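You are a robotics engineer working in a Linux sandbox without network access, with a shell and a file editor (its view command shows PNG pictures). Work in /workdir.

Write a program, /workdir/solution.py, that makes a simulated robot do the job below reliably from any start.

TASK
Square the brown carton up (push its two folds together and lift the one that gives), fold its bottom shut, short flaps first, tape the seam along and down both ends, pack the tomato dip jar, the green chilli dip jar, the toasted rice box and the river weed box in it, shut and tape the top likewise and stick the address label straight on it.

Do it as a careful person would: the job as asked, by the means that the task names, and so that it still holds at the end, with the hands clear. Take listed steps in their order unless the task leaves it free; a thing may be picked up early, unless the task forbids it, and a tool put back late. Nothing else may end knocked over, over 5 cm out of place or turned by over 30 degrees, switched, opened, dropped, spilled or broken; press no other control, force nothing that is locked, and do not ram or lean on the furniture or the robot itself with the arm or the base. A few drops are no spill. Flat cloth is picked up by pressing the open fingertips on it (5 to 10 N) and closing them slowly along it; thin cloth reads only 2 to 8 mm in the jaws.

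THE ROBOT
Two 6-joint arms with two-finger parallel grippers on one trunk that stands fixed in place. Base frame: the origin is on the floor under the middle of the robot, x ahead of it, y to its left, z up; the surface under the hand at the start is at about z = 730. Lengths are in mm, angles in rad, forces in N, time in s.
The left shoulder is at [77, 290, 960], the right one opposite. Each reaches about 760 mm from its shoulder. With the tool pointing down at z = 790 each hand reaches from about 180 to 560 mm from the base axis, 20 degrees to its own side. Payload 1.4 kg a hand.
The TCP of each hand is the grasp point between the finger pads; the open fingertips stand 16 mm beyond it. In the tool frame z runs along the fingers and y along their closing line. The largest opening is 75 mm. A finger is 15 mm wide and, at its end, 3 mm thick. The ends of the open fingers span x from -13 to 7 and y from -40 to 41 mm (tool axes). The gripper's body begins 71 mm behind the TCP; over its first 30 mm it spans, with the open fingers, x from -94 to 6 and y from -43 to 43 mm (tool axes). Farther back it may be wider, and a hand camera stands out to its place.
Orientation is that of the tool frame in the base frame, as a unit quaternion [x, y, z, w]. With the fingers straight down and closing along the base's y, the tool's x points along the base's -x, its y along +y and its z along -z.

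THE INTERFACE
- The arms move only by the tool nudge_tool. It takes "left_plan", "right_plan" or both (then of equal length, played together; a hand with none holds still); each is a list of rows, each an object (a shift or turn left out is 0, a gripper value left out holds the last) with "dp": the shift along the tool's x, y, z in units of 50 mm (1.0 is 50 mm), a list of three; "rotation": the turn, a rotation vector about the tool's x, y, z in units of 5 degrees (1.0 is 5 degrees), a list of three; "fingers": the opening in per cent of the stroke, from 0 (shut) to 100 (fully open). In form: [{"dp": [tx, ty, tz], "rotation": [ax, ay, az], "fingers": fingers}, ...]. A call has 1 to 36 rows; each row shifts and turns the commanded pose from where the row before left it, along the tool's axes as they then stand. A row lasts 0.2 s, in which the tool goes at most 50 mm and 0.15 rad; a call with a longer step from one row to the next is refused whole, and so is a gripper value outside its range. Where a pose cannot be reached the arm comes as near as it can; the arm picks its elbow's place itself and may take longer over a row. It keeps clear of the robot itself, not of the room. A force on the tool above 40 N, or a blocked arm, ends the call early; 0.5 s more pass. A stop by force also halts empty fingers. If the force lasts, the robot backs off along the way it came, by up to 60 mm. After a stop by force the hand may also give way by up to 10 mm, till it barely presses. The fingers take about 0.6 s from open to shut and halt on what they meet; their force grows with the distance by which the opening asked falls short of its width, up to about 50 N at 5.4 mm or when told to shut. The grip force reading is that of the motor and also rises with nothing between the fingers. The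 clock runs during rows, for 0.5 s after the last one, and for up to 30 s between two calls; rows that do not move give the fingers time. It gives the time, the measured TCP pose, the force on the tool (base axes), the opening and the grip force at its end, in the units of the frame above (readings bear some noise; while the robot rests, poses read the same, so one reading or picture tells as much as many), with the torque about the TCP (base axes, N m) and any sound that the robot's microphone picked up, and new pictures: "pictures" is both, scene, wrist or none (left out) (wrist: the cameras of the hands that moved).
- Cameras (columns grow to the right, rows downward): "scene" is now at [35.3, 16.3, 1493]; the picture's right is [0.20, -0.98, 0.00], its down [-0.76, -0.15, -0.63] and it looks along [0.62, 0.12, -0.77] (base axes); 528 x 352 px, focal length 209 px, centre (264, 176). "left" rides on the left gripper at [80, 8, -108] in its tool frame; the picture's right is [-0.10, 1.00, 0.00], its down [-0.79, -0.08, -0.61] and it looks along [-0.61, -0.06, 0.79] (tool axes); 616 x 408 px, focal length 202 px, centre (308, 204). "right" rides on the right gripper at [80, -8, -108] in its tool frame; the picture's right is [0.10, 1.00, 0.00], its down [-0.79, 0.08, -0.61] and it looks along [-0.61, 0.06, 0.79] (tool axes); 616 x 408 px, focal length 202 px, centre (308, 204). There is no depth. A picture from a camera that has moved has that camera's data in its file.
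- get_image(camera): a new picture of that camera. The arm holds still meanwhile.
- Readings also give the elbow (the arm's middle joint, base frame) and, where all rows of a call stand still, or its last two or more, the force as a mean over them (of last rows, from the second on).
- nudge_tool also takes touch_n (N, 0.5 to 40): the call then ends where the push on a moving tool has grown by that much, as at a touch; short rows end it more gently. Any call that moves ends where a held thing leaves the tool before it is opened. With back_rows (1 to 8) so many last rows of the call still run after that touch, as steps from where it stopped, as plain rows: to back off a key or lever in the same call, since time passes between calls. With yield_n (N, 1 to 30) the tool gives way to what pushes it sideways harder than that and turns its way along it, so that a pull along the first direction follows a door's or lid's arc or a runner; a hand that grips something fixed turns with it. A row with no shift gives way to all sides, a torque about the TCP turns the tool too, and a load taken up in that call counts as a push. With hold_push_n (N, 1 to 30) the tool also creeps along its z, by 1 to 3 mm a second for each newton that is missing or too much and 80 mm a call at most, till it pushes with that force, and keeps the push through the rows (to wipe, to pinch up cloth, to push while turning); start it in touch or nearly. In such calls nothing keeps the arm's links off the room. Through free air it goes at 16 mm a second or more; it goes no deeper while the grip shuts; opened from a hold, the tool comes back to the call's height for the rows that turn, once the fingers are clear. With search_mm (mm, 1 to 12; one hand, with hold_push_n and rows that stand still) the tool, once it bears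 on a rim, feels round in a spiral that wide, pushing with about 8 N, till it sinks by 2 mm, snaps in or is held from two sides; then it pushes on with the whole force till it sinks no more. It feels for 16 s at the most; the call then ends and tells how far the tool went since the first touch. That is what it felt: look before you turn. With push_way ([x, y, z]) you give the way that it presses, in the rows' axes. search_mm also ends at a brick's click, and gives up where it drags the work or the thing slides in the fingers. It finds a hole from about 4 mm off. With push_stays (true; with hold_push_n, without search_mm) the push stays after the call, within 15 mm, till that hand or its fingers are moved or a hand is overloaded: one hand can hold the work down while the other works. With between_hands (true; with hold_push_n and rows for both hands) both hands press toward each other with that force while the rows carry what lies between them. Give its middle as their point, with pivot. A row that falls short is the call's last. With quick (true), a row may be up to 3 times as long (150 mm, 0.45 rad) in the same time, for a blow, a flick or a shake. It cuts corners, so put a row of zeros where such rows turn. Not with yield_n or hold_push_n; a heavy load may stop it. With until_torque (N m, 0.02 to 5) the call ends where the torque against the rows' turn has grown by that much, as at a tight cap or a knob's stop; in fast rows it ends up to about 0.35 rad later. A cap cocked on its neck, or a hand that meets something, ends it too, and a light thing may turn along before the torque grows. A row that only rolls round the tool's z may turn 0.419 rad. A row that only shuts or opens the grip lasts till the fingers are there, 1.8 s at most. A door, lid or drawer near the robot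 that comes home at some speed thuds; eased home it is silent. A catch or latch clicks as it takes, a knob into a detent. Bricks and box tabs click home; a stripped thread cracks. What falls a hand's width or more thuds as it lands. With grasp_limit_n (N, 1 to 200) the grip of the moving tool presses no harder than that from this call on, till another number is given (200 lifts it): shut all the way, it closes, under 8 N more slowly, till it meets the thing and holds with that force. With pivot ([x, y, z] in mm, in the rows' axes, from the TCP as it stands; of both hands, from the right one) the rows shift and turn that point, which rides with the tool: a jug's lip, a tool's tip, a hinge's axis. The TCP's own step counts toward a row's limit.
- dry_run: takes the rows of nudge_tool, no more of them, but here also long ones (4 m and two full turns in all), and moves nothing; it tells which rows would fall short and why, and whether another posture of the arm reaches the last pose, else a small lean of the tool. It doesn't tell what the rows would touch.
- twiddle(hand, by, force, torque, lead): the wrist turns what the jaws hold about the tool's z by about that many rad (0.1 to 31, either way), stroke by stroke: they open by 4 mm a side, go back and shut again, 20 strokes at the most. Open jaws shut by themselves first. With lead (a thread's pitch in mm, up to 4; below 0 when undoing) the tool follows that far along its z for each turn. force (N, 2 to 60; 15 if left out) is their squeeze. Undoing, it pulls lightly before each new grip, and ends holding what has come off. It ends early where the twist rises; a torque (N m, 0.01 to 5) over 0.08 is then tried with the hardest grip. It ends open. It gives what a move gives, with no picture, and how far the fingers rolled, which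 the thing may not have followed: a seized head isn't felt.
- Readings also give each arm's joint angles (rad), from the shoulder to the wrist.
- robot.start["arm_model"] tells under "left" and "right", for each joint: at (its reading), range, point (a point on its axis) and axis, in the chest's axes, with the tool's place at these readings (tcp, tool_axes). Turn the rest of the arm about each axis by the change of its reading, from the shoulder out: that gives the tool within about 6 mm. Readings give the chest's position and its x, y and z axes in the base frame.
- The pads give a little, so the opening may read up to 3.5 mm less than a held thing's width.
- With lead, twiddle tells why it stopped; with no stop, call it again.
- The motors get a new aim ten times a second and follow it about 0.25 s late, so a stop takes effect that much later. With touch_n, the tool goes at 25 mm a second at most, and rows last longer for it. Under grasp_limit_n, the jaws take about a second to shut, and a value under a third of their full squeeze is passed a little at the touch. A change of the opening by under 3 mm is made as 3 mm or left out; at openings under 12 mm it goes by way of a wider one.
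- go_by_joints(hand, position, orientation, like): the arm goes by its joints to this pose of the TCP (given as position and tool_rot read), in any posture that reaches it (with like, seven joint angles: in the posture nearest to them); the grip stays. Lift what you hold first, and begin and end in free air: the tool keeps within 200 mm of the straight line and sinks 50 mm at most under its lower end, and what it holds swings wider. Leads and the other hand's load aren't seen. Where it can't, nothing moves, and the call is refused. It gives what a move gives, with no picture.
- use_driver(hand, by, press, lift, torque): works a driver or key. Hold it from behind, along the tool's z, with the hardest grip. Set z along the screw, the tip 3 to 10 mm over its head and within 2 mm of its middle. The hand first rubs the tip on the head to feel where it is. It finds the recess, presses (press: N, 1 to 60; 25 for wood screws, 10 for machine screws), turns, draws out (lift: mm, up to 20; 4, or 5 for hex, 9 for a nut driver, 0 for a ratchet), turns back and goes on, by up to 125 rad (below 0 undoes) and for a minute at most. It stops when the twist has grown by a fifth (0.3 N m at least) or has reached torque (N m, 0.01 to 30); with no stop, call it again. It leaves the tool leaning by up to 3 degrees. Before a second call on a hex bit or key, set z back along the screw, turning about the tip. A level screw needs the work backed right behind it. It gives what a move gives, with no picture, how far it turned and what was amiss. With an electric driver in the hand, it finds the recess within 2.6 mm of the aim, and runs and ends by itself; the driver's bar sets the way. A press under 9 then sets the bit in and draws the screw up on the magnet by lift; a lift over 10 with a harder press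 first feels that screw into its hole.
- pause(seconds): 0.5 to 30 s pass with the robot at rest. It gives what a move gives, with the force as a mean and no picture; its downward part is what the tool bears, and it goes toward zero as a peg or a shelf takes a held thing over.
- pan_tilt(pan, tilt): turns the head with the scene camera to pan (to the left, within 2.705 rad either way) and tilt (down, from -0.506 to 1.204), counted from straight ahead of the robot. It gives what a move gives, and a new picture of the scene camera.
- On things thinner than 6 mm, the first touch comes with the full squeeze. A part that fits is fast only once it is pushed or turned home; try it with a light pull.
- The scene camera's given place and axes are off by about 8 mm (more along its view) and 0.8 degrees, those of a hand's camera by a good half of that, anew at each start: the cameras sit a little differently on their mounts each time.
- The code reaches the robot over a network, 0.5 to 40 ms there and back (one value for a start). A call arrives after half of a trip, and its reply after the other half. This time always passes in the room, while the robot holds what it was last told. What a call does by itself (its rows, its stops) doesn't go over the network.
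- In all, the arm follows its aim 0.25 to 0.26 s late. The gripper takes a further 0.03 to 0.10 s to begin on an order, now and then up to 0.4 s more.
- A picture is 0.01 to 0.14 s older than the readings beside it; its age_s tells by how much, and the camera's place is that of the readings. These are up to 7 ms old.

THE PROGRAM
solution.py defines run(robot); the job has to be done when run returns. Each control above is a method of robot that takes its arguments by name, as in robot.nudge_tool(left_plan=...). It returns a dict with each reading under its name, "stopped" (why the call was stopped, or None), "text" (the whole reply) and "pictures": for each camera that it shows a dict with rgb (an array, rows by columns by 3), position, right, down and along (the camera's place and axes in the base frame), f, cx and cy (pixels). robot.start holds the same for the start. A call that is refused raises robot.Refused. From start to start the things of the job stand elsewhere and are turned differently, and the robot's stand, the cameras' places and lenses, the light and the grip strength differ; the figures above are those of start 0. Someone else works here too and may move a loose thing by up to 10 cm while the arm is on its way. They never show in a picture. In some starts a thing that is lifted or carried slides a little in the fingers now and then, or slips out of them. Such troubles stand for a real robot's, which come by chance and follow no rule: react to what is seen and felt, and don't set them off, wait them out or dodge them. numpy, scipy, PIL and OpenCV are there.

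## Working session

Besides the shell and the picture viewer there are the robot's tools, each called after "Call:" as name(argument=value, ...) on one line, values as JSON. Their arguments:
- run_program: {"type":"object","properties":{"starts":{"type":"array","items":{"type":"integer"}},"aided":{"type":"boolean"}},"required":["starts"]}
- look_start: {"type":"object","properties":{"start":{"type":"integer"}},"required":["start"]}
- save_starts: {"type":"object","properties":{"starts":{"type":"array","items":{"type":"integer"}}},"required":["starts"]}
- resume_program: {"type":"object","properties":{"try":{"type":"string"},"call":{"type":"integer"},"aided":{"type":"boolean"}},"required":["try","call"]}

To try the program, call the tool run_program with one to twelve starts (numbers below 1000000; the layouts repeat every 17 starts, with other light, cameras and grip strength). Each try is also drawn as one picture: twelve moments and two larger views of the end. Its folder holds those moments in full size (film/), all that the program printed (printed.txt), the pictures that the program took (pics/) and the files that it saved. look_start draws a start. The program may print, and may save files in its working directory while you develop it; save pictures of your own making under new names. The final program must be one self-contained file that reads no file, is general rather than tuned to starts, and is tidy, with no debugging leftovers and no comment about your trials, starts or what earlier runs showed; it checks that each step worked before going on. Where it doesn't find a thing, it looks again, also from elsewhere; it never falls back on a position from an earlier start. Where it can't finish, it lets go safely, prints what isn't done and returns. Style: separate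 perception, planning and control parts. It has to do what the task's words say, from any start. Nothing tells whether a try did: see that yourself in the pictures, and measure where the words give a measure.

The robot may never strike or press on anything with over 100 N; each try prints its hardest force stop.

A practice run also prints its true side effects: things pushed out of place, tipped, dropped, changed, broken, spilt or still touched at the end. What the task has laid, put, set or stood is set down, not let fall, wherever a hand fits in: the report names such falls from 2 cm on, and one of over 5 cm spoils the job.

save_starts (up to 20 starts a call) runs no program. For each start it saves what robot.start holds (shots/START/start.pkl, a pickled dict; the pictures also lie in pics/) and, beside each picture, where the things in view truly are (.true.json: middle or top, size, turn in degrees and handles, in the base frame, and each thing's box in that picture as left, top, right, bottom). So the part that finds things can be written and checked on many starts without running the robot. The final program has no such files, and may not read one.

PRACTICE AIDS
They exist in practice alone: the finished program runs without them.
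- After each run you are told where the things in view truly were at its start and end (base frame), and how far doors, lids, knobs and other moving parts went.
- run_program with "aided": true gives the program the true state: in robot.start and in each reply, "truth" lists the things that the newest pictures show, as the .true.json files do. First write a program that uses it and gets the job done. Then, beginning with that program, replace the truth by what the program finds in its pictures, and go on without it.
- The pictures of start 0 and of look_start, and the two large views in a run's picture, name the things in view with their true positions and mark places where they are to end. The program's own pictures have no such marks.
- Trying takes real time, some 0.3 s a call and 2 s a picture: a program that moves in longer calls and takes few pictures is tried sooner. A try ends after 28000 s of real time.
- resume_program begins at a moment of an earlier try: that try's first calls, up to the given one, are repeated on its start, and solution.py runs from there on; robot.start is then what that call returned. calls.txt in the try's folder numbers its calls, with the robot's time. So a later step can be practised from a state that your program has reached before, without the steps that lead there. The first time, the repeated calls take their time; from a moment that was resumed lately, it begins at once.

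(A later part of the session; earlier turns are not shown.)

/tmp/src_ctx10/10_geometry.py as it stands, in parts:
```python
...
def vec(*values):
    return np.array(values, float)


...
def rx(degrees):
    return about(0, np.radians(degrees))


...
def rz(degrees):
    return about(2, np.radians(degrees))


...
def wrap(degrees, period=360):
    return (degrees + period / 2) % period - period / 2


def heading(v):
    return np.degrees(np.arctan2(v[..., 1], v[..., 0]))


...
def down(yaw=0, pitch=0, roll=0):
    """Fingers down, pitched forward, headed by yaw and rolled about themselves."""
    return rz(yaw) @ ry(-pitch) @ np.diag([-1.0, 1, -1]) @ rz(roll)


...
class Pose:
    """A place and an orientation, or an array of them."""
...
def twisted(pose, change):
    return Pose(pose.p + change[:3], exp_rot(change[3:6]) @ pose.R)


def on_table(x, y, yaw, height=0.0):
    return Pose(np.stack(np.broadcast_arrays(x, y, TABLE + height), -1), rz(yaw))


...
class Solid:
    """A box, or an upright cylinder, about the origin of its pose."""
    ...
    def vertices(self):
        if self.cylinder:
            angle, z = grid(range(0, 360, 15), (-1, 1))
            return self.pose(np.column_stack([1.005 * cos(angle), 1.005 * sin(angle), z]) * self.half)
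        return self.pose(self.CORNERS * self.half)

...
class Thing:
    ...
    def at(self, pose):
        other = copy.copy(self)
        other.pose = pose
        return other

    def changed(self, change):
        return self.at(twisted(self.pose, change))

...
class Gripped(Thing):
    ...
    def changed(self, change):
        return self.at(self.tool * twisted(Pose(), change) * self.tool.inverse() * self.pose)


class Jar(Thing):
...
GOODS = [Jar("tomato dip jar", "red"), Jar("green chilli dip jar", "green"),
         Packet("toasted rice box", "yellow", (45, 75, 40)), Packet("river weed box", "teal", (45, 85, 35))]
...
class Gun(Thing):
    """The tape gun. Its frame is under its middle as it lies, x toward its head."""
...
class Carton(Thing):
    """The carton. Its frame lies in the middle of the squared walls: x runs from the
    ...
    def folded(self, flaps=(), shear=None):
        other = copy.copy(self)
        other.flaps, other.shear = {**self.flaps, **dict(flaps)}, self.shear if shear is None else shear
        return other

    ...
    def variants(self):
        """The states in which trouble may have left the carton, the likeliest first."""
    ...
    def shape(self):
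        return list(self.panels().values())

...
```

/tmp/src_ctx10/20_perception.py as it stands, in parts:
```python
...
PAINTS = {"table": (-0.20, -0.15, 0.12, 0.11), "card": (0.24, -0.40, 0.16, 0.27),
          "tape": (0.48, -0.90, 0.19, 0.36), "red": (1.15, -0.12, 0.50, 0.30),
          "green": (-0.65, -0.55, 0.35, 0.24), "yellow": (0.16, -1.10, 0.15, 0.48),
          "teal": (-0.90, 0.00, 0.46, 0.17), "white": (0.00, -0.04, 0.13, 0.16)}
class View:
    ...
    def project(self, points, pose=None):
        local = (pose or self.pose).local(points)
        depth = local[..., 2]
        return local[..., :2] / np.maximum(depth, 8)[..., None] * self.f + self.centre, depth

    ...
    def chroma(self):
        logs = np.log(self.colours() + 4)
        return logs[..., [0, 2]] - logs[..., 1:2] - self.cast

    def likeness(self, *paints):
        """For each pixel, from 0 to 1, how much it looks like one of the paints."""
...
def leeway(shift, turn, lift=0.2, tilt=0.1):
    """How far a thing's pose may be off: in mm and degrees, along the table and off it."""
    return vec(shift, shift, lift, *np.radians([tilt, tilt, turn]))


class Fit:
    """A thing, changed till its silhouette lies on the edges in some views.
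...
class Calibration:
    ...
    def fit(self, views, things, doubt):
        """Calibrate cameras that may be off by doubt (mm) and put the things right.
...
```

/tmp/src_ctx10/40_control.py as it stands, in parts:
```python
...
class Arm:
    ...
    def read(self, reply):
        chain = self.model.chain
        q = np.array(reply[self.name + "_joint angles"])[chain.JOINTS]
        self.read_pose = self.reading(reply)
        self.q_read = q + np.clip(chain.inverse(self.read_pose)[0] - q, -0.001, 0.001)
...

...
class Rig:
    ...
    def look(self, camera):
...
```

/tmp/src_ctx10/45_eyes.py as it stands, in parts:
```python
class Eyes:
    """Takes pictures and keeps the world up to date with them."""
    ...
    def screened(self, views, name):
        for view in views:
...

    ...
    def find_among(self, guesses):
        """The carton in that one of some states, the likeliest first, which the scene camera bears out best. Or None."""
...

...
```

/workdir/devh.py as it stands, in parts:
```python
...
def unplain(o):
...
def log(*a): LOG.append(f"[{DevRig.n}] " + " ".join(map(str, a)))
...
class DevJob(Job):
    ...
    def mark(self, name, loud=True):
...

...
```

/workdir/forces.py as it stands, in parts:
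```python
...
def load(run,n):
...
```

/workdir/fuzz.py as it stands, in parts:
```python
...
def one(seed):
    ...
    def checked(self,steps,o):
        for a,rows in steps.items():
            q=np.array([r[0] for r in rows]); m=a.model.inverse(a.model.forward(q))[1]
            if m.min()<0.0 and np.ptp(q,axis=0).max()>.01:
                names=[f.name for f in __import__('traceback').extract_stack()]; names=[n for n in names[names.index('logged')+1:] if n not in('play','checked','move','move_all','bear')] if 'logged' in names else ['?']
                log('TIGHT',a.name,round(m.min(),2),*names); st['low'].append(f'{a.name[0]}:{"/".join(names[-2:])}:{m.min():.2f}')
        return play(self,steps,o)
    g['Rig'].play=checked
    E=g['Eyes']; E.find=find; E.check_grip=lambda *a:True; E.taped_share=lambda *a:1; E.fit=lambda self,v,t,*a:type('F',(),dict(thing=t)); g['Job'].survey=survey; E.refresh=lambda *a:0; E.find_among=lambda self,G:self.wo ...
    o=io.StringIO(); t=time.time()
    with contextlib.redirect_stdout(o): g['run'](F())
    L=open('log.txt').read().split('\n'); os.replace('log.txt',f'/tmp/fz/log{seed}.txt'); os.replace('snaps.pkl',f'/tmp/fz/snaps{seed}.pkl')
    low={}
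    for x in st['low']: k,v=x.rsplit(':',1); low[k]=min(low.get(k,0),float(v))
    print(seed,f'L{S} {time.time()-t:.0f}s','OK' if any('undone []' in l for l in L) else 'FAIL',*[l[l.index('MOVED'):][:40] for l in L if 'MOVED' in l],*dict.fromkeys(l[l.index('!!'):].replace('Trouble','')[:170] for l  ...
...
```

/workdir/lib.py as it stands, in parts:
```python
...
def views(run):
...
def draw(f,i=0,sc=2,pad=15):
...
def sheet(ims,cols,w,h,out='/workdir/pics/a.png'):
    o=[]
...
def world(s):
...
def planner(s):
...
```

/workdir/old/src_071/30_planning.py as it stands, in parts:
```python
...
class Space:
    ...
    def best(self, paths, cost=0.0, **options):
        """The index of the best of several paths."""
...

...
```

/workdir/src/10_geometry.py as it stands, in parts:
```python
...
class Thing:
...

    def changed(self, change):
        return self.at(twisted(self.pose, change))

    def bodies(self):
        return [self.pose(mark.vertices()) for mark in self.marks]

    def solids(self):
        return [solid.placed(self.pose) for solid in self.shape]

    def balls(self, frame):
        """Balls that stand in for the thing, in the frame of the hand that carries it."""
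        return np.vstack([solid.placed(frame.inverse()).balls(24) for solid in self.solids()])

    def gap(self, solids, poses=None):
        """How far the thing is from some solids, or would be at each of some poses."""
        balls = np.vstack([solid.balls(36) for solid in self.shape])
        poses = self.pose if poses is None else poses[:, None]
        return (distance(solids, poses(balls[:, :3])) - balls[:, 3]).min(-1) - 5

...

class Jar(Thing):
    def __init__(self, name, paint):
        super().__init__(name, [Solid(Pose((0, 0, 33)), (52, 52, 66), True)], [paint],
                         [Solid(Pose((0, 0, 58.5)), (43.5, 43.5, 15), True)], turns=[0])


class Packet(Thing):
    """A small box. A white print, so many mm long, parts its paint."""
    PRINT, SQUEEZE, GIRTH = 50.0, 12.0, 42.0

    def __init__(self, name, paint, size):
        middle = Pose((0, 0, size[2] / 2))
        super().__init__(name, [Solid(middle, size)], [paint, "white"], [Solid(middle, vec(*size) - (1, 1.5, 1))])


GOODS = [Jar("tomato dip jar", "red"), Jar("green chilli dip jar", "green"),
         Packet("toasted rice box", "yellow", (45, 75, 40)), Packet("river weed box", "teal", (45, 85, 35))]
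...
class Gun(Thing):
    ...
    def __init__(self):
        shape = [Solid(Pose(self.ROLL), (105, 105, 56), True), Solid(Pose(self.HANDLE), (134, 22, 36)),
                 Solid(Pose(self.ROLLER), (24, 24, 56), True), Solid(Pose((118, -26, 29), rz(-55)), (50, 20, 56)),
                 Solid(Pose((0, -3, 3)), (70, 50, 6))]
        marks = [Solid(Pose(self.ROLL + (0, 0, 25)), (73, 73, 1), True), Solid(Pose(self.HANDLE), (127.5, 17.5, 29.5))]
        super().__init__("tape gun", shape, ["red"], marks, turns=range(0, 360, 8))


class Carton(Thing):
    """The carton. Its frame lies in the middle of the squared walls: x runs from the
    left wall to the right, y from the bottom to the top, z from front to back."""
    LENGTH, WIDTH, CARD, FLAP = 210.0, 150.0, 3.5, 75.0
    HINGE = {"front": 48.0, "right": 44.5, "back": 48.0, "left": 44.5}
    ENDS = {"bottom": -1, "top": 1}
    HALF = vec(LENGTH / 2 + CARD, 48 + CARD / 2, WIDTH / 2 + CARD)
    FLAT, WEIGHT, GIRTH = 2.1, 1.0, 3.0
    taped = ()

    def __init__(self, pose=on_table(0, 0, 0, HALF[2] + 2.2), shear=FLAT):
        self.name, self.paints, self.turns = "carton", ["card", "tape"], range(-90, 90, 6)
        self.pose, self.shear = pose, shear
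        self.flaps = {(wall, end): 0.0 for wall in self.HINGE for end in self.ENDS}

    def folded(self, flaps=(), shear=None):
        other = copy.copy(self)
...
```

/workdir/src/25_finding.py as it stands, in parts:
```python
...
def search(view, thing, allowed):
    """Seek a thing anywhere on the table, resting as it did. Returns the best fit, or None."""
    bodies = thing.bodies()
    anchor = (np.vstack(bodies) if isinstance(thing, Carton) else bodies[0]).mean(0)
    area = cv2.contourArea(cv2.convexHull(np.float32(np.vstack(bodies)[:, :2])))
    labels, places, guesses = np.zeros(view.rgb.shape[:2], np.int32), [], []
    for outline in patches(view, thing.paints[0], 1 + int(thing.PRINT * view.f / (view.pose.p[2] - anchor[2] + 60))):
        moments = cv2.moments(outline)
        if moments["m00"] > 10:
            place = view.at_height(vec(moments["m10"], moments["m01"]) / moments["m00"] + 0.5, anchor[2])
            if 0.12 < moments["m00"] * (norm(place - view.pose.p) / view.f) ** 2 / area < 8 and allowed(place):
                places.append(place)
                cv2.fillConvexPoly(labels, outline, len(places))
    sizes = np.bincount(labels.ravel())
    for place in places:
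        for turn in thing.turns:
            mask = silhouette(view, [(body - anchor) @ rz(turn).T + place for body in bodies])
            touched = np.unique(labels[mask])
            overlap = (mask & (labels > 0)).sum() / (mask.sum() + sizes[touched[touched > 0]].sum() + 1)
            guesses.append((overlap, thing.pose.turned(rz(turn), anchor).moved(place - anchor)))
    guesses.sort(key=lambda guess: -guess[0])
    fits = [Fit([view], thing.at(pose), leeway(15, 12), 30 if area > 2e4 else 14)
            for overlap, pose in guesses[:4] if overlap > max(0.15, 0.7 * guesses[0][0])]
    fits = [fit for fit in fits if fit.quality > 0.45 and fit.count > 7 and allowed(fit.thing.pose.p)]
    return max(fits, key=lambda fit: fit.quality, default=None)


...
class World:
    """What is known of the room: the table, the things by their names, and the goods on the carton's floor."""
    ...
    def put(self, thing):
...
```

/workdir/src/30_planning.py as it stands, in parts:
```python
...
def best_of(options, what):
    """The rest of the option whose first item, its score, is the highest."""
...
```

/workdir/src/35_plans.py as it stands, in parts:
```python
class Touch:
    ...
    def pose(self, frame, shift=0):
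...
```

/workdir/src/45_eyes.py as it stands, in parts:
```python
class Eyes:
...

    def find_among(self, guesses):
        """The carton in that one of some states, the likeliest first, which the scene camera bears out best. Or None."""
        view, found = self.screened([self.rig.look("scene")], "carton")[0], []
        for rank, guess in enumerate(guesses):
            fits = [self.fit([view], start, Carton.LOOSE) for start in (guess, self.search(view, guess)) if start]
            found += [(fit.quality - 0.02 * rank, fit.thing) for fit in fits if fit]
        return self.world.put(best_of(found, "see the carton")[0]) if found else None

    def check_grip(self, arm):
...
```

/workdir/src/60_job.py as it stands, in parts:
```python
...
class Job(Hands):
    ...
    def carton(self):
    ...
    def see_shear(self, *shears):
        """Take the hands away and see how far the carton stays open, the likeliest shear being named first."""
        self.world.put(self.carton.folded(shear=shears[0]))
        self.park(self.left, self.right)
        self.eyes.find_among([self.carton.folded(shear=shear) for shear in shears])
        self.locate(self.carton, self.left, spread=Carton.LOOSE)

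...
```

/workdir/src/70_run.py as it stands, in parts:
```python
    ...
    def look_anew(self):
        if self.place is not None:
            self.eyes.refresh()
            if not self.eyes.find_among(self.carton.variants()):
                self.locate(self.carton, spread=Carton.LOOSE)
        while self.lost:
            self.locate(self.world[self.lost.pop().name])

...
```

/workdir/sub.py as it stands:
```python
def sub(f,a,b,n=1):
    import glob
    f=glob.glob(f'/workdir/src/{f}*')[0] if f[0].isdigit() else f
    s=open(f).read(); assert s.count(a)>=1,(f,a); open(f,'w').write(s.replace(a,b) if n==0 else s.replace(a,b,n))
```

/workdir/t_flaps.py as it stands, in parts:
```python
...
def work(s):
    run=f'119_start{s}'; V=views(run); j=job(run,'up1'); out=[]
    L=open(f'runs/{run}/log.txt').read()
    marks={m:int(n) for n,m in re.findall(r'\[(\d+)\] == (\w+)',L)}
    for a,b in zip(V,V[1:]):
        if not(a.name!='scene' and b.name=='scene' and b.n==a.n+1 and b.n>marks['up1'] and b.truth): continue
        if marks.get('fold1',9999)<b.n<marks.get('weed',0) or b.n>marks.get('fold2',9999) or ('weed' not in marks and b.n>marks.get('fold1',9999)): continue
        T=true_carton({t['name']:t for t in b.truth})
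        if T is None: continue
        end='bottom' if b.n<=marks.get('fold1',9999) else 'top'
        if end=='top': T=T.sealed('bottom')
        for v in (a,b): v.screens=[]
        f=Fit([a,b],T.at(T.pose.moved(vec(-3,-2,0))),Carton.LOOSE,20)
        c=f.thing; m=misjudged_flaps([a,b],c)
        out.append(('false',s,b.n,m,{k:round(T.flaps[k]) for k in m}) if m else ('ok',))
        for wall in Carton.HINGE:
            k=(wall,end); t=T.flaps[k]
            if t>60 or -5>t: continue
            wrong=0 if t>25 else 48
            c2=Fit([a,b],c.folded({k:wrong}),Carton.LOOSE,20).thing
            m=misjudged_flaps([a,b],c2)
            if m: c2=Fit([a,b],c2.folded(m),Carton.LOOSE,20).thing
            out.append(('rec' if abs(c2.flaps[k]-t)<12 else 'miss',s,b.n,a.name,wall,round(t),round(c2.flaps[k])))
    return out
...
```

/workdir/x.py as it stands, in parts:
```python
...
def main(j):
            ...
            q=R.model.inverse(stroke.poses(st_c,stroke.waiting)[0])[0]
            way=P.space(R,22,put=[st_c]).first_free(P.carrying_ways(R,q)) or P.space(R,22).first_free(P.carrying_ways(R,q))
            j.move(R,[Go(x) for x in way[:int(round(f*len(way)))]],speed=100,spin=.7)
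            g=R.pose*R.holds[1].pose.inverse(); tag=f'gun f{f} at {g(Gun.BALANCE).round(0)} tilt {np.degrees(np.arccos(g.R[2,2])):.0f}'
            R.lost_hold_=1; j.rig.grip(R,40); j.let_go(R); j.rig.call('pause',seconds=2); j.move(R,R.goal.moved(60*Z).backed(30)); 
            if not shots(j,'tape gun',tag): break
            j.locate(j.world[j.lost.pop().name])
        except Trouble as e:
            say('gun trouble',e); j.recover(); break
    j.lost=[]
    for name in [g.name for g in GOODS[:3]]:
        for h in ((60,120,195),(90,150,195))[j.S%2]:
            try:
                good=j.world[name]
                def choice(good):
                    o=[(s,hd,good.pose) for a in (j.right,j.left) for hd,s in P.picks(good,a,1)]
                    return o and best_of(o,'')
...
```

```bash
cd /workdir; for s in 51 54; do echo "-- $s"; grep -n -B7 -A8 "gun trouble" runs/124_start$s/log.txt | cut -c1-200; done; echo; grep -B4 -A12 "good trouble" runs/124_start56/log.txt | cut -c1-200; cat > /tmp/s.py <<'EOF'
from lib import *
ims=[]
for r in sorted(glob.glob('runs/124_start*')):
    n=[int(l[1:l.index(']')]) for l in open(r+'/log.txt') if 'DROP gun' in l or 'gun trouble' in l][0]
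    v=[v for v in views(r[5:]) if v.name=='scene' and v.n>=n][0]
    c=v.project(vec(520,-400,740))[0].astype(int); im=np.ascontiguousarray(v.rgb[max(0,c[1]-65):c[1]+65,c[0]-85:c[0]+85,::-1]); im=cv2.resize(im,None,fx=2,fy=2,interpolation=cv2.INTER_CUBIC); cv2.putText(im,r[-2:],(5,20),0,.7,(255,0,0),2); ims.append(im)
sheet(ims,4,340,260)
EOF
python - < /tmp/s.py
```

```text
-- 51
61-[88]      R [ 494. -543.  769.] lag[-1.  0.  4.] w21.8
62-[88] low way 2310 0.2s [ 501 -540   77] [ 534 -525  133] [ 552 -497  170] [ 570 -467  201] [ 609 -365  229] [ 623 -291  251]
63-[89]      R [ 569. -482.  894.] lag[-1.  2.  7.] w21.8
64-[90]      R [ 572. -477.  914.] lag[ -3.  -3. -14.] w40.0
65-[91]      R [ 571. -479.  908.] lag[-2. -1. -7.] w25.0
66-[93]    STOP stopped in row 3 (right hand): the held thing left the tool; the commanded pose is now the measured one
67-[93]      R [ 545. -494.  941.] lag[0. 0. 0.] w24.5
68:[93] gun trouble a move ended early: stopped in row 3 (right hand): the held thing left the tool; the commanded pose is now the measured one
69-[94]      L [235. 431. 985.] lag[-0.  1.  0.] w0.0 R [ 542. -502.  923.] lag[ 3.  8. 18.] w24.5
70-[95]      R [ 542. -502.  923.] lag[ 3.  8. 18.] w24.5
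71-[96]      L [235. 431. 985.] lag[0. 1. 1.] w0.0
72-[97]    STOP stopped in row 3 (right hand): the held thing left the tool; the commanded pose is now the measured one
73-[97]      R [ 480. -548.  956.] lag[0. 0. 0.] w22.8
74-[98]      R [ 480. -548.  956.] lag[-0.  0. -0.] w22.8
75-[99]      L [235. 431. 985.] lag[-0.  1.  1.] w0.0
76-[100]      R [ 133. -567.  986.] lag[-1.  1. -1.] w22.8
-- 54
68-[95] low way 2391 0.1s [ 535 -551   76] [ 566 -536  132] [ 572 -493  166] [ 570 -445  190] [ 611 -357  266] [ 623 -291  325]
69-[96]      R [ 577. -468.  882.] lag[ 5. -2. 13.] w21.4
70-[97]      R [ 580. -464.  894.] lag[ 3. -6.  0.] w40.6
71-[98]      R [ 581. -467.  894.] lag[ 1. -3.  0.] w24.5
72-[100]      R [ 553. -486.  935.] lag[ 8.  4. 37.] w24.8
73-[101]    STOP stopped in row 5 (right hand): the held thing left the tool; the commanded pose is now the measured one
74-[101]      R [ 408. -581.  988.] lag[0. 0. 0.] w23.6
75:[101] gun trouble a move ended early: stopped in row 5 (right hand): the held thing left the tool; the commanded pose is now the measured one
76-[102]    >> heard: thud, thud
77-[102]      L [234. 431. 986.] lag[ 0. -0.  0.] w0.0 R [ 408. -581.  988.] lag[-0. -0.  0.] w23.6
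78-[103]      R [ 408. -581.  988.] lag[-0. -0.  0.] w23.6
79-[104]      L [234. 431. 986.] lag[-0. -0.  0.] w0.0
80-[105]      R [ 134. -567.  986.] lag[-2.  2. -1.] w23.6
81-[107]      R [ 133. -565.  985.] lag[-1.  0.  0.] w23.6
82-[108]      L [234. 431. 985.] lag[0. 0. 0.] w0.0
83-[111] find [] None | moved None | TRUE []

[178]      R [628.  23. 754.] lag[-0.  2. -0.] w74.9
[179]      R [628.  21. 751.] lag[-1.  3.  3.] w50.2
[180]      R [628.  22. 751.] lag[-0.  2.  2.] w74.9
[181]      R [586.   9. 803.] lag[2. 1. 6.] w74.9
[181] good trouble the grip missed the toasted rice box
[182]      L [235. 429. 983.] lag[-0.  1.  0.] w62.0 R [586.   9. 804.] lag[-1.  0. -1.] w74.9
[183]      R [587.   9. 804.] lag[-1.  0. -2.] w74.9
[184]      L [235. 429. 983.] lag[-0.  1.  0.] w62.0
[185]      R [ 131. -566.  985.] lag[ 1.  1. -1.] w74.9
[186]      L [234. 431. 983.] lag[1. 1. 2.] w62.0
[187]      R [ 131. -565.  985.] lag[1. 0. 0.] w74.9
[188]      L [234. 431. 983.] lag[1. 1. 2.] w62.0
```

View /workdir/pics/a.png

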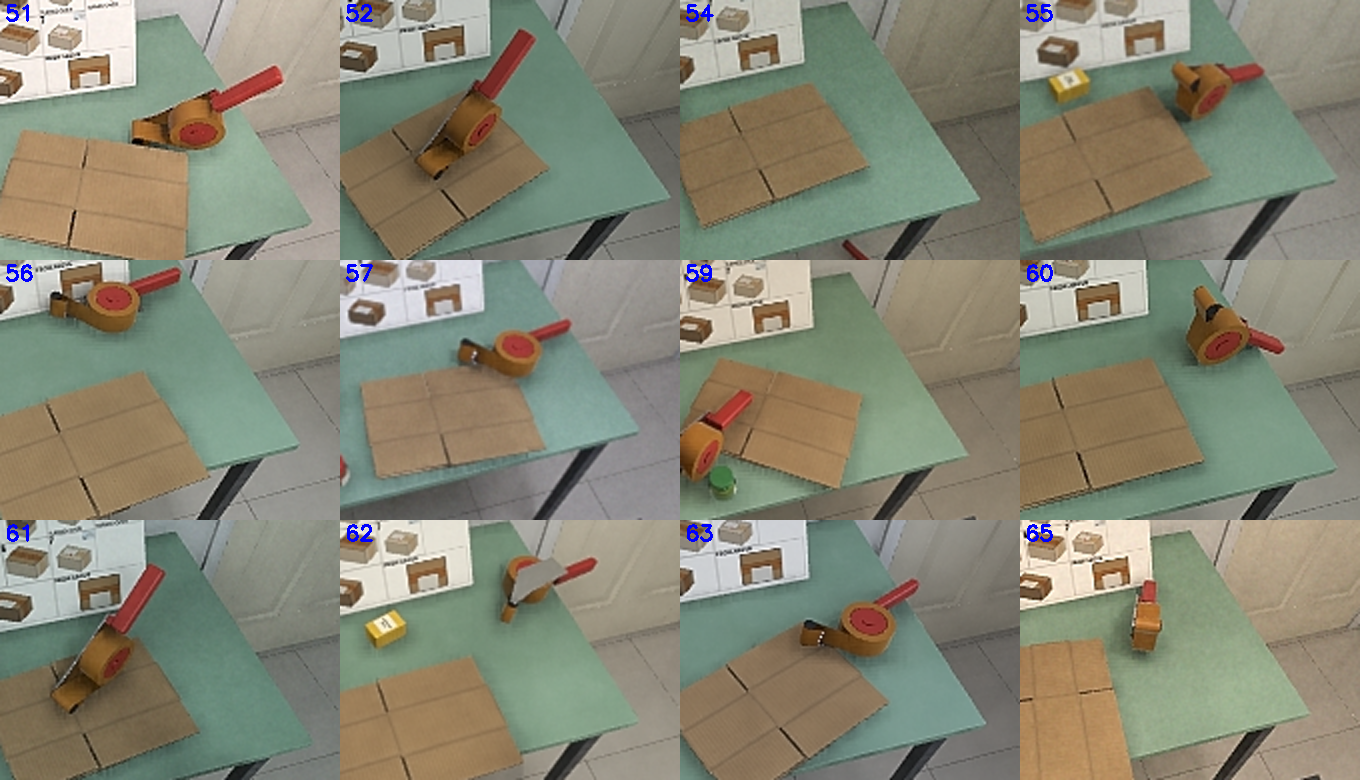

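```bash
cd /workdir && for s in 54 63 59 52 62; do echo "-- $s"; grep -B9 "good trouble" runs/124_start$s/log.txt | grep -v "low way" | cut -c1-190 | tail -8; done; grep -n "PAINTS" -A14 src/20_perception.py | sed -n 1,60p; sed -n 68,80p src/25_finding.py
```

```text
-- 54
[132]      L [422.  75. 846.] lag[-1.  0.  0.] w74.4
[133]      L [423.  74. 800.] lag[-2.  0. -4.] w74.4
[134]      L [422.  76. 796.] lag[ 0. -1.  0.] w74.4
[135]      L [422.  75. 777.] lag[ 0. -0. -1.] w74.4
[136]      L [421.  75. 775.] lag[ 1. -0.  1.] w0.0
[137]      L [421.  75. 774.] lag[ 1. -0.  2.] w75.0
[138]      L [420.  77. 842.] lag[ 2. -2.  4.] w75.0
[138] good trouble the grip missed the tomato dip jar
-- 63
[101]      L [392.  87. 847.] lag[-1.  1. -1.] w74.8
[102]      L [395.  85. 798.] lag[-3.  2. -2.] w74.8
[103]      L [392.  88. 794.] lag[ 0. -1.  2.] w74.8
[104]      L [391.  88. 776.] lag[ 1. -1.  0.] w74.8
[105]      L [390.  89. 774.] lag[ 2. -2.  2.] w0.0
[106]      L [390.  89. 773.] lag[ 2. -2.  3.] w75.0
[107]      L [387.  90. 842.] lag[ 5. -2.  4.] w75.0
[107] good trouble the grip missed the tomato dip jar
-- 59
[167]      L [389. 176. 820.] lag[ 1. -0. -0.] w74.7
[168]      L [396. 171. 784.] lag[ -7.   5. -14.] w74.7
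[169]      L [396. 170. 785.] lag[ -7.   6. -15.] w74.7
[170]      L [398. 163. 785.] lag[ -9.  13. -35.] w74.7
[171]      L [407. 158. 771.] lag[-17.  18. -21.] w0.4
[172]      L [409. 150. 774.] lag[-20.  26. -24.] w74.4
[173]      L [387. 176. 818.] lag[2. 0. 2.] w75.1
[173] good trouble the grip missed the toasted rice box
-- 52
[186]      L [507.  41. 774.] lag[ 2. -2. -4.] w75.0
[187]      L [509.  38. 770.] lag[-0.  1. -0.] w75.0
[188]      L [515.  35. 752.] lag[-0.  3. -1.] w75.0
[189]      L [516.  36. 750.] lag[-2.  2.  0.] w43.0
[190]      L [514.  35. 769.] lag[ 3.  1. 11.] w44.2
[191]    STOP stopped in row 2 (left hand): the held thing left the tool; the commanded pose is now the measured one
[191]      L [517.  32. 799.] lag[0. 0. 0.] w18.2
[191] good trouble a move ended early: stopped in row 2 (left hand): the held thing left the tool; the commanded pose is now the measured one
-- 62
[213]      R [ 628. -145.  775.] lag[-1.  1. -5.] w74.8
[214]      R [ 631. -145.  773.] lag[-3. -0. -3.] w74.8
[215]      R [ 636. -142.  753.] lag[-1.  0. -2.] w74.8
[216]      R [ 637. -141.  752.] lag[-2. -0. -1.] w48.8
[217]      R [ 633. -142.  770.] lag[ 4.  1. 12.] w48.8
[218]    STOP stopped in row 5 (right hand): the held thing left the tool; the commanded pose is now the measured one
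[218]      R [ 639. -141.  857.] lag[0. 0. 0.] w28.9
[218] good trouble a move ended early: stopped in row 5 (right hand): the held thing left the tool; the commanded pose is now the measured one
8:PAINTS = {"table": (-0.20, -0.15, 0.12, 0.11), "card": (0.24, -0.40, 0.16, 0.27),
9-          "tape": (0.48, -0.90, 0.19, 0.36), "red": (1.15, -0.12, 0.50, 0.30),
10-          "green": (-0.65, -0.55, 0.35, 0.24), "yellow": (0.16, -1.10, 0.15, 0.48),
11-          "teal": (-0.90, 0.00, 0.46, 0.17), "white": (0.00, -0.04, 0.13, 0.16)}
12-
13-
14-class View:
15-    """One picture, with the camera's pose (x right, y down, z ahead)."""
16-
17-    def __init__(self, name, picture):
18-        self.name, self.rgb = name, np.asarray(picture["rgb"])
19-        self.f, self.centre = picture["f"], vec(picture["cx"], picture["cy"])
20-        R = np.array([picture["right"], picture["down"], picture["along"]], float).T
21-        self.given = Pose(picture["position"], Rotation.from_matrix(R).as_matrix())
22-        self.pose, self.q, self.opening = self.given, None, None
--
53:            off = (((self.chroma() - PAINTS[paint][:2]) / PAINTS[paint][2:]) ** 2).sum(-1)
54-            self.cache[paint] = (1 / (1 + off ** 3)).astype(np.float32)
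55-            if paint == "white":
56-                self.cache[paint] *= np.clip(self.colours()[..., 1] / self.table_level * 3 - 2.2, 0, 1)
57-        return np.maximum.reduce([self.cache[paint] for paint in paints])
58-
59-    def balance(self):
60-        """The camera's colour cast and its brightness, as the green table shows them."""
61:        chroma, level = self.chroma() - PAINTS["table"][:2], self.colours()[..., 1]
62-        cast = np.zeros(2)
63-        for width in (0.13, 0.08, 0.06):
64-            table = (norm(chroma - cast) < width) & (level > 60)
65-            if table.sum() < 400:
66-                return self.cast, self.table_level
67-            cast = np.median(chroma[table], 0)
68-        return self.cast + cast, float(np.median(level[table]))
69-
70-    def sees(self, points, border=4):
71-        """Whether points lie in the picture with no screen and no part of the robot before them."""
72-        pixels, depth = self.project(points)
73-        free = (depth > 25) & (np.abs(pixels - self.centre) < self.centre - border).all(-1)
74-        rays, balls = points - self.pose.p, self.blockers[:, :3] - self.pose.p
75-        free &= self.pose.p[0] + rays[..., 0] * np.clip(
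    for body in bodies:
        hull = cv2.convexHull(np.int32(np.clip(16 * (view.project(body)[0] - 0.5), -1e6, 1e6)))
        cv2.fillConvexPoly(mask, hull, 1, shift=4)
    return mask > 0


def patches(view, paint, gap):
    """The convex outlines of a paint's patches; parts that are under gap pixels apart count as one."""
    painted = cv2.morphologyEx(np.uint8(view.likeness(paint) > 0.5), cv2.MORPH_OPEN, np.ones((2, 2)), anchor=(0, 0))
    labels = cv2.connectedComponents(cv2.dilate(painted, np.ones((gap, gap))))[1]
    return [cv2.convexHull(cv2.findNonZero(np.uint8(labels[window] == k) & painted[window])
                           + (window[1].start, window[0].start))
            for k, window in enumerate(find_objects(labels), 1)]
```

```bash
cd /workdir && cat > /tmp/d.py <<'EOF'
from lib import *
import re
def jar_cases():
    out=[]
    for r in sorted(glob.glob('/workdir/runs/124_start*')):
        vs=views(r.split('/')[-1]); L=open(r+'/log.txt').read().split('\n')
        for l in L:
            m=re.match(r'\[(\d+)\] DROP (tomato|green) .*\(\[(.*)\], (.*), (\d+), None\)',l)
            if m:
                n=int(m[1]); c=vec(*eval(m[3])); own=[v for v in vs if n<=v.n<=n+6]; k=[v.name for v in own[1:]]+['scene']; own=own[:1+min(2,k.index('scene'))] if int(m[5])>10 else own[:1]
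                out.append((r[-2:],GOODS[m[2]=='green'],c,float(m[4]),int(m[5]),own))
    return out
EOF
cat > /tmp/s.py <<'EOF'
exec(open('/tmp/d.py').read())
ims=[]
for s,g,c,yaw,tilt,vs in [c for c in jar_cases() if c[4]>10][:16]:
    for v in vs[:3]:
        p,d=v.project(c); h=int(75*v.f/d); p=p.astype(int); im=cv2.copyMakeBorder(np.ascontiguousarray(v.rgb[...,::-1]),200,200,200,200,0)[p[1]+200-h:p[1]+200+h,p[0]+200-h:p[0]+200+h]
        im=cv2.resize(im,(140,140),interpolation=cv2.INTER_CUBIC); cv2.putText(im,f'{s} {tilt}',(2,12),0,.45,(255,0,0),1); ims.append(im)
    ims+=[im*0]*(3-len(vs[:3]))
sheet(ims,9,140,140)
EOF
python - < /tmp/s.py
```

```text
(no output)
```

View /workdir/pics/a.png

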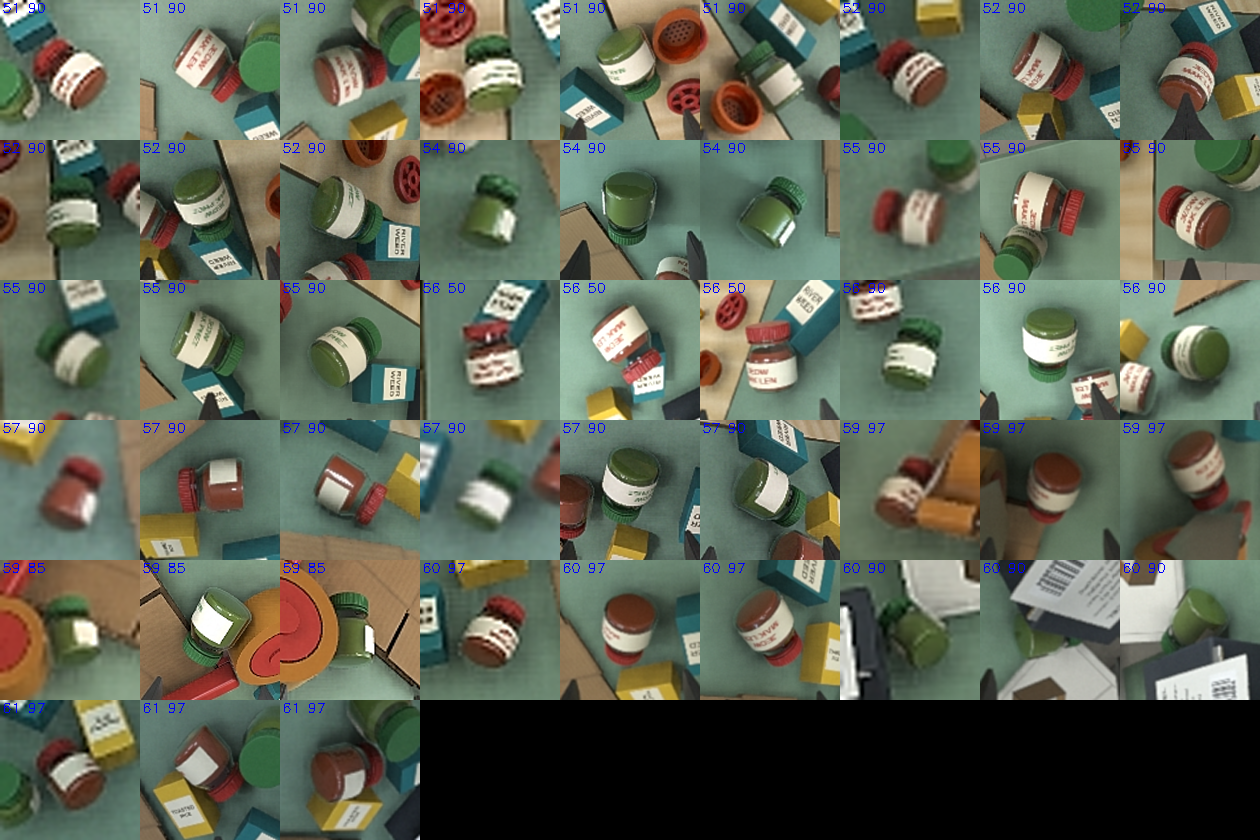

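```bash
cd /workdir && sed -n 36,52p src/20_perception.py; grep -n "^def down" -A8 src/10_geometry.py; grep -n "def variants" -A16 src/10_geometry.py; grep -n "def contains" -A5 src/10_geometry.py; cat > /tmp/s.py <<'EOF'
exec(open('/tmp/d.py').read())
import matplotlib
EOF
cat > /tmp/s.py <<'EOF'
exec(open('/tmp/d.py').read())
ims=[]; im=[np.full((400,500,3),255,np.uint8) for _ in range(2)]
def px(c): return int((c[0]+1.2)*160),int((0.5-c[1])*200)
for s,g,c,yaw,tilt,vs in [c for c in jar_cases() if c[4]>=90 and c[0] not in('59',)]:
    for v in vs[1:]:
        p,d=v.project(c); r=int(24*v.f/d); x,y=p.astype(int); ch=v.chroma()[y-r:y+r:2,x-r:x+r:2].reshape(-1,2); col=v.rgb[y-r:y+r:2,x-r:x+r:2].reshape(-1,3)
        for a,b in zip(ch,col): cv2.circle(im[g is GOODS[1]],px(a),1,tuple(int(t) for t in b[::-1]),-1)
for I in im:
    for n,p in PAINTS.items(): cv2.ellipse(I,px(p),(int(p[2]*160),int(p[3]*200)),0,0,360,(0,0,0),1); cv2.putText(I,n,px(p),0,.4,(255,0,0))
    for t in np.arange(-1,2,.5): cv2.putText(I,str(t),(px((t,0))[0],395),0,.4,(0,0,0))
    for t in np.arange(-1.25,.5,.25): cv2.putText(I,str(t),(0,px((0,t))[1]),0,.4,(0,0,0))
sheet(im,2,500,400)
EOF
python - < /tmp/s.py
```

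```text
    @staticmethod
    def sample(image, pixels, outside=np.nan):
        return map_coordinates(image, [pixels[..., 1] - 0.5, pixels[..., 0] - 0.5], order=1, cval=outside)

    def colours(self):
        if "colours" not in self.cache:
            self.cache["colours"] = cv2.GaussianBlur(self.rgb.astype(np.float32), (0, 0), 0.6)
        return self.cache["colours"]

    def chroma(self):
        logs = np.log(self.colours() + 4)
        return logs[..., [0, 2]] - logs[..., 1:2] - self.cast

    def likeness(self, *paints):
        """For each pixel, from 0 to 1, how much it looks like one of the paints."""
        for paint in set(paints) - set(self.cache):
97:def down(yaw=0, pitch=0, roll=0):
98-    """Fingers down, pitched forward, headed by yaw and rolled about themselves."""
99-    return rz(yaw) @ ry(-pitch) @ np.diag([-1.0, 1, -1]) @ rz(roll)
100-
101-
102-def grid(*ranges):
103-    """All combinations of the values, as one flat array for each range."""
104-    return [g.ravel().astype(float) for g in np.meshgrid(*ranges, indexing="ij")]
105-
581:    def variants(self):
582-        """The states in which trouble may have left the carton, the likeliest first."""
583-        if max(self.flaps[wall, "top"] for wall in self.HINGE) > 30:
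584-            return [self.relaxed(), self]
585-        place = on_table(*self.pose.p[:2], heading(self.pose.R[:, 0]))
586-        ends = [self.HALF[1] if self.flaps["front", end] > 45 else 123.5 for end in self.ENDS]
587-        rolled = [self.relaxed().folded(shear=88).at(place * Pose(height * Z, rx(angle)))
588-                  for angle, height in ((0, self.HALF[2]), (90, ends[0]), (180, self.HALF[2]), (-90, ends[1]))]
589-        sheared = [self.folded(shear=shear) for shear in (self.FLAT, 20, 40, 65) if self.pose.R[2, 2] > 0.9 and not self.taped]
590-        return [self.relaxed(), self, *sheared, *sorted(rolled, key=lambda other: self.pose.gap(other.pose)[1])]
591-
592-    @staticmethod
593-    def long_walls(end):
594-        """The near and the far wall of the carton at the work place, with that end up."""
595-        return ("front", "back")[::-Carton.ENDS[end]]
596-
597-    @staticmethod
573:    def contains(self, good):
574-        return bool((np.abs(self.floor().local(good.pose.p)[:2]) < self.HALF[::2] - 10).all())
575-
576-    def relaxed(self):
577-        """The carton after the flaps that no tape holds have sprung back."""
578-        return self.folded({(wall, end): min(angle, 85 if wall in ("left", "right") else 48)
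```

View /workdir/pics/a.png

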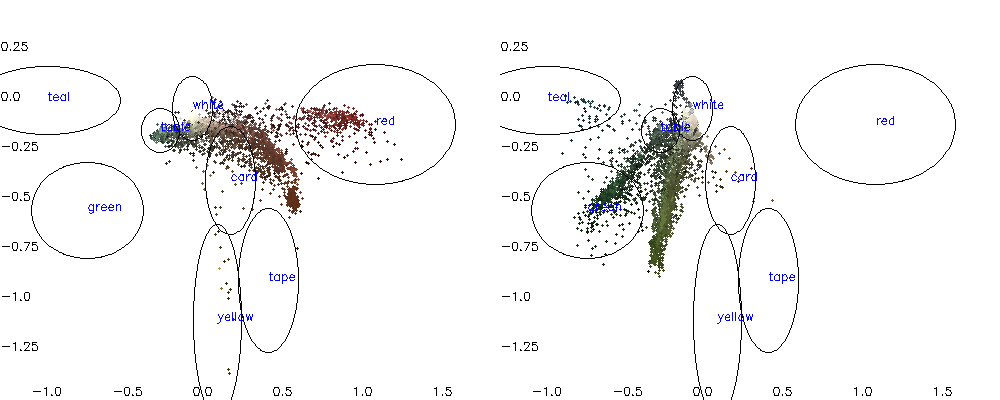

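```bash
cd /workdir && cp -r src /tmp/src_ctx11a && cat > /tmp/e.py <<'EOF'
from sub import sub
sub('20', '''"teal": (-0.90, 0.00, 0.46, 0.17), "white": (0.00, -0.04, 0.13, 0.16)}''', '''"teal": (-0.90, 0.00, 0.46, 0.17), "white": (0.00, -0.04, 0.13, 0.16),
          "rust": (0.48, -0.30, 0.32, 0.32), "olive": (-0.16, -0.60, 0.16, 0.34), "cream": (0.06, -0.14, 0.13, 0.13)}''')
sub('10', '''    def changed(self, change):
        return self.at(twisted(self.pose, change))

    def bodies(self):
        return [self.pose(mark.vertices()) for mark in self.marks]
''', '''    def changed(self, change):
        return self.at(twisted(self.pose, change))

    @property
    def fallen(self):
        return self.pose.R[2, 2] < 0.5

    def upright(self):
        """The thing as it should rest, where it is now."""
        return self.at(on_table(*self.pose.p[:2], heading(self.pose.R[:, 0])))

    def stances(self):
        """The ways in which it may rest after a fall, the likeliest first."""
        return [self.upright()]

    def bodies(self):
        return [self.pose(mark.vertices()) for mark in self.marks]
''')
sub('10', '''class Jar(Thing):
    def __init__(self, name, paint):
        super().__init__(name, [Solid(Pose((0, 0, 33)), (52, 52, 66), True)], [paint],
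                         [Solid(Pose((0, 0, 58.5)), (43.5, 43.5, 15), True)], turns=[0])
''', '''class Jar(Thing):
    """A jar. Standing, it is known by its lid; lying, also by its dip and the band round that."""
    LID, BODY = Solid(Pose((0, 0, 58.5)), (43.5, 43.5, 15), True), Solid(Pose((0, 0, 23)), (49, 49, 42), True)

    def __init__(self, name, lid, dip):
        super().__init__(name, [Solid(Pose((0, 0, 33)), (52, 52, 66), True)], [lid], [self.LID], turns=[0])
        self.dip = dip

    def upright(self):
        return Jar(self.name, self.paints[0], self.dip).at(super().upright().pose)

    def stances(self):
        lying = self.at(self.upright().pose * Pose(27 * Z, rx(93)))
        lying.marks, lying.paints, lying.turns = [self.LID, self.BODY], [self.paints[0], self.dip, "cream"], range(0, 360, 15)
        return [self.upright(), lying]
''')
sub('10', '''Jar("tomato dip jar", "red"), Jar("green chilli dip jar", "green"),''', '''Jar("tomato dip jar", "red", "rust"), Jar("green chilli dip jar", "green", "olive"),''')
sub('10', '''        super().__init__("tape gun", shape, ["red"], marks, turns=range(0, 360, 8))
''', '''        super().__init__("tape gun", shape, ["red"], marks, turns=range(0, 360, 8))

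    def stances(self):
        """It lies flat, or stands on its roll like a wheel, with its head or its handle down."""
        wheel = self.upright().pose * Pose(self.shape[0].half[0] * Z, rx(-90))
        return [self.upright(), *[self.at(wheel * Pose(R=rz(angle)) * Pose(-self.ROLL)) for angle in (50, -21)]]
''')
sub('25', '''    sizes = np.bincount(labels.ravel())
''', '''    sizes, shown = np.bincount(labels.ravel()), view.likeness(*thing.paints) > 0.5 if thing.fallen else labels > 0
''')
sub('25', '''overlap = (mask & (labels > 0)).sum() /''', '''overlap = (mask & shown).sum() /''')
sub('10', '''    FLAT, WEIGHT, GIRTH = 2.1, 1.0, 3.0
    taped = ()''', '''    FLAT, WEIGHT, GIRTH = 2.1, 1.0, 3.0
    taped, fallen = (), False''')
sub('45', '''    def find_among(self, guesses):
        """The carton in that one of some states, the likeliest first, which the scene camera bears out best. Or None."""
        view, found = self.screened([self.rig.look("scene")], "carton")[0], []
        for rank, guess in enumerate(guesses):
            fits = [self.fit([view], start, Carton.LOOSE) for start in (guess, self.search(view, guess)) if start]
            found += [(fit.quality - 0.02 * rank, fit.thing) for fit in fits if fit]
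        return self.world.put(best_of(found, "see the carton")[0]) if found else None
''', '''    def find_among(self, guesses, views, spread=leeway(10, 8)):
        """A thing in that one of some states, the likeliest first, which some views bear out best. Or None."""
        found = []
        for rank, guess in enumerate(guesses):
            fits = [self.fit(views, start, spread) for start in (guess, *[self.search(view, guess) for view in views]) if start]
            found += [(fit.quality - 0.02 * rank, fit.thing) for fit in fits if fit]
        return self.world.put(best_of(found, "see it")[0]) if found else None

    def find_carton_among(self, guesses):
        return self.find_among(guesses, [self.rig.look("scene")], Carton.LOOSE)
''')
sub('60', 'self.eyes.find_among([self.carton.folded(shear=shear)', 'self.eyes.find_carton_among([self.carton.folded(shear=shear)')
sub('70', 'self.eyes.find_among(self.carton.variants())', 'self.eyes.find_carton_among(self.carton.variants())')
EOF
python /tmp/e.py; sed -i 's/E.find_among=lambda self,G:/E.find_among=lambda self,G,*a:/' fuzz.py fake.py; grep -n "find_among" fake.py | cut -c1-250
cat >> /tmp/d.py <<'EOF'
def eyes_for(s):
    sn=pickle.load(open(f'/workdir/runs/124_start{s}/snaps.pkl','rb'))['survey']; w=World(); vars(w).update(unplain(sn['world'])); return Eyes(None,w)
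def by_truth(E,v,skip):
    for t in v.truth:
        for g in GOODS:
            if t['name']==g.name and g.name!=skip: E.world.put(g.at(on_table(t['centre'][0]-4,t['centre'][1],t['yaw']+90)))
EOF
cat > /tmp/s.py <<'EOF'
exec(open('/tmp/d.py').read())
planner(0)
for s,g,c,yaw,tilt,vs in jar_cases():
    E=eyes_for(s); by_truth(E,vs[0],g.name); g=g.at(on_table(c[0]-50,c[1],0)); o=[]
    for V in (vs[:1],vs)[:1+(len(vs)>1)]:
        q=[]
        for st in g.stances():
            f=[E.fit(V,a,leeway(10,8)) for a in [E.search(v,st) for v in V] if a]; q.append(max([x.quality for x in f if x],default=0))
        r=E.find_among(g.stances(),V)
        o+=[np.round(np.array(q)*100),r and (f'{"LY" if r.fallen else "up"} {(r.pose(33*Z)-c)[:2].round(0)}'+f' {wrap(2*(heading(r.pose.R[:,2])-yaw-90))/2:.0f}'*bool(r.fallen))]
    print(s,g.name[:3],tilt,*o)
EOF
python - < /tmp/s.py
```

```text
34:    g['Eyes'].find=find; g['Eyes'].check_grip=lambda *a:True; g['Eyes'].taped_share=lambda *a:1; g['Eyes'].fit=lambda self,v,t,*a:type('F',(),dict(thing=t)); g['Job'].survey=survey; g['Eyes'].refresh=lambda *a:0; g['Eyes'].find_among=lambda self,G
51 tom 90 [66. 81.] LY [1. 2.] -1 [ 0. 80.] LY [-1. -1.] -1
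51 gre 90 [0 0] None [ 0. 65.] LY [-3.  2.] 2
52 tom 0 [90.  0.] up [-2. -0.]
52 tom 90 [ 0. 89.] LY [1. 2.] -0 [ 0. 87.] LY [-1. -5.] 1
52 gre 90 [ 0. 76.] LY [1. 1.] -1 [ 0. 77.] LY [-2. -3.] -2
54 gre 0 [90. 64.] up [-3.  1.]
54 gre 90 [ 0. 70.] LY [ 0. -1.] 2 [ 0. 70.] LY [ 0. -4.] 0
55 tom 90 [ 0. 88.] LY [-3.  2.] 0 [ 0. 79.] LY [-6. -1.] -0
55 gre 90 [ 0. 80.] LY [-3. -0.] -1 [ 0. 77.] LY [-3. -2.] -1
56 tom 0 [90.  0.] up [-5. -1.]
56 tom 50 [0 0] None [0 0] None
56 gre 90 [ 0. 81.] LY [-1.  0.] -0 [ 0. 80.] LY [-2.  1.] -2
57 tom 0 [90.  0.] up [-6.  1.]
57 tom 90 [62.  0.] up [ 109. -429.] [62. 91.] LY [-2. -2.] 1
57 gre 90 [0 0] None [ 0. 77.] LY [-1. -3.] -1
59 tom 97 [0 0] None [0 0] None
59 gre 0 [76.  0.] up [-2.  2.]
59 gre 85 [0 0] None [ 0. 68.] LY [0. 4.] 14
60 tom 0 [90.  0.] up [-1. -1.]
60 tom 97 [ 0. 85.] LY [ 1. -2.] 10 [ 0. 89.] LY [ 1. -3.] 11
60 gre 0 [83. 84.] up [-4. -2.]
60 gre 0 [83.  0.] up [-2. -2.]
60 gre 90 [0 0] None [0 0] None
61 tom 97 [0 0] None [ 0. 85.] LY [-3. -0.] 41
61 gre 90 [0 0] None [ 0. 81.] LY [-7. -0.] 1
62 tom 0 [90. 84.] up [-8.  0.]
62 tom 0 [86. 73.] up [-7.  0.]
62 tom 90 [0 0] None [ 0. 88.] LY [-3.  2.] 0
62 gre 0 [72. 62.] up [-6.  0.]
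62 gre 97 [ 0. 76.] LY [-3.  3.] -12 [ 0. 70.] LY [-3.  1.] -12
63 gre 90 [0 0] None [ 0. 78.] LY [-2. -1.] 2
65 tom 81 [ 0. 61.] LY [ 278. -437.] 59 [0 0] None
65 gre 90 [0 0] None [ 0. 76.] LY [ 2. -1.] 0
```

```bash
cd /workdir && cat > /tmp/s.py <<'EOF'
exec(open('/tmp/d.py').read())
planner(0); ims=[]
def go(s,E,V):
    g=E.world['tape gun']; q=[]
    for st in g.stances():
        f=[E.fit(V,a,leeway(10,8)) for a in [E.search(v,st) for v in V] if a]; q.append(max([x.quality for x in f if x],default=0))
    r=E.find_among(g.stances(),V)
    print(s,np.round(np.array(q)*100),r and (r.pose(Gun.ROLL).round(0),(r.pose.R[:,0]*100).round(0),(r.pose.R[:,2]*100).round(0)))
    if r: ims.append(draw(E.fit(V,r,leeway(3,3),6) or Fit(V,r,leeway(3,3),6),len(V)-1,3))
for r in sorted(glob.glob('runs/124_start*')):
    n=[int(l[1:l.index(']')]) for l in open(r+'/log.txt') if 'DROP gun' in l or 'gun trouble' in l][0]
    v=[v for v in views(r[5:]) if v.name=='scene' and v.n>=n][0]
    go(r[-2:],eyes_for(r[-2:]),[v])
j=job('123_start42','fold1'); vs=views('123_start42'); go(42,j.eyes,[v for v in vs if v.n in (469,471,474)])
sheet(ims,6,200,200)
EOF
python - < /tmp/s.py
```

```text
51 [ 0. 94.  0.] (array([ 492., -436.,  782.]), array([ 24.,  59., -77.]), array([-93.,  38.,  -0.]))
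52 [0 0 0] None
54 [0 0 0] None
55 [0 0 0] None
56 [86.  0.  0.] (array([ 746., -357.,  759.]), array([-20.,  98.,   0.]), array([  0.,  -0., 100.]))
57 [78.  0.  0.] (array([ 609., -450.,  759.]), array([-16.,  99.,   0.]), array([  0.,  -0., 100.]))
59 [0 0 0] None
60 [0 0 0] None
61 [0 0 0] None
62 [0 0 0] None
63 [81.  0.  0.] (array([ 553., -442.,  759.]), array([-37.,  93.,   0.]), array([  0.,  -0., 100.]))
65 [0 0 0] None
42 [ 0.  0. 89.] (array([ 707., -347.,  783.]), array([-24.,  90.,  36.]), array([-97., -26.,   0.]))
```

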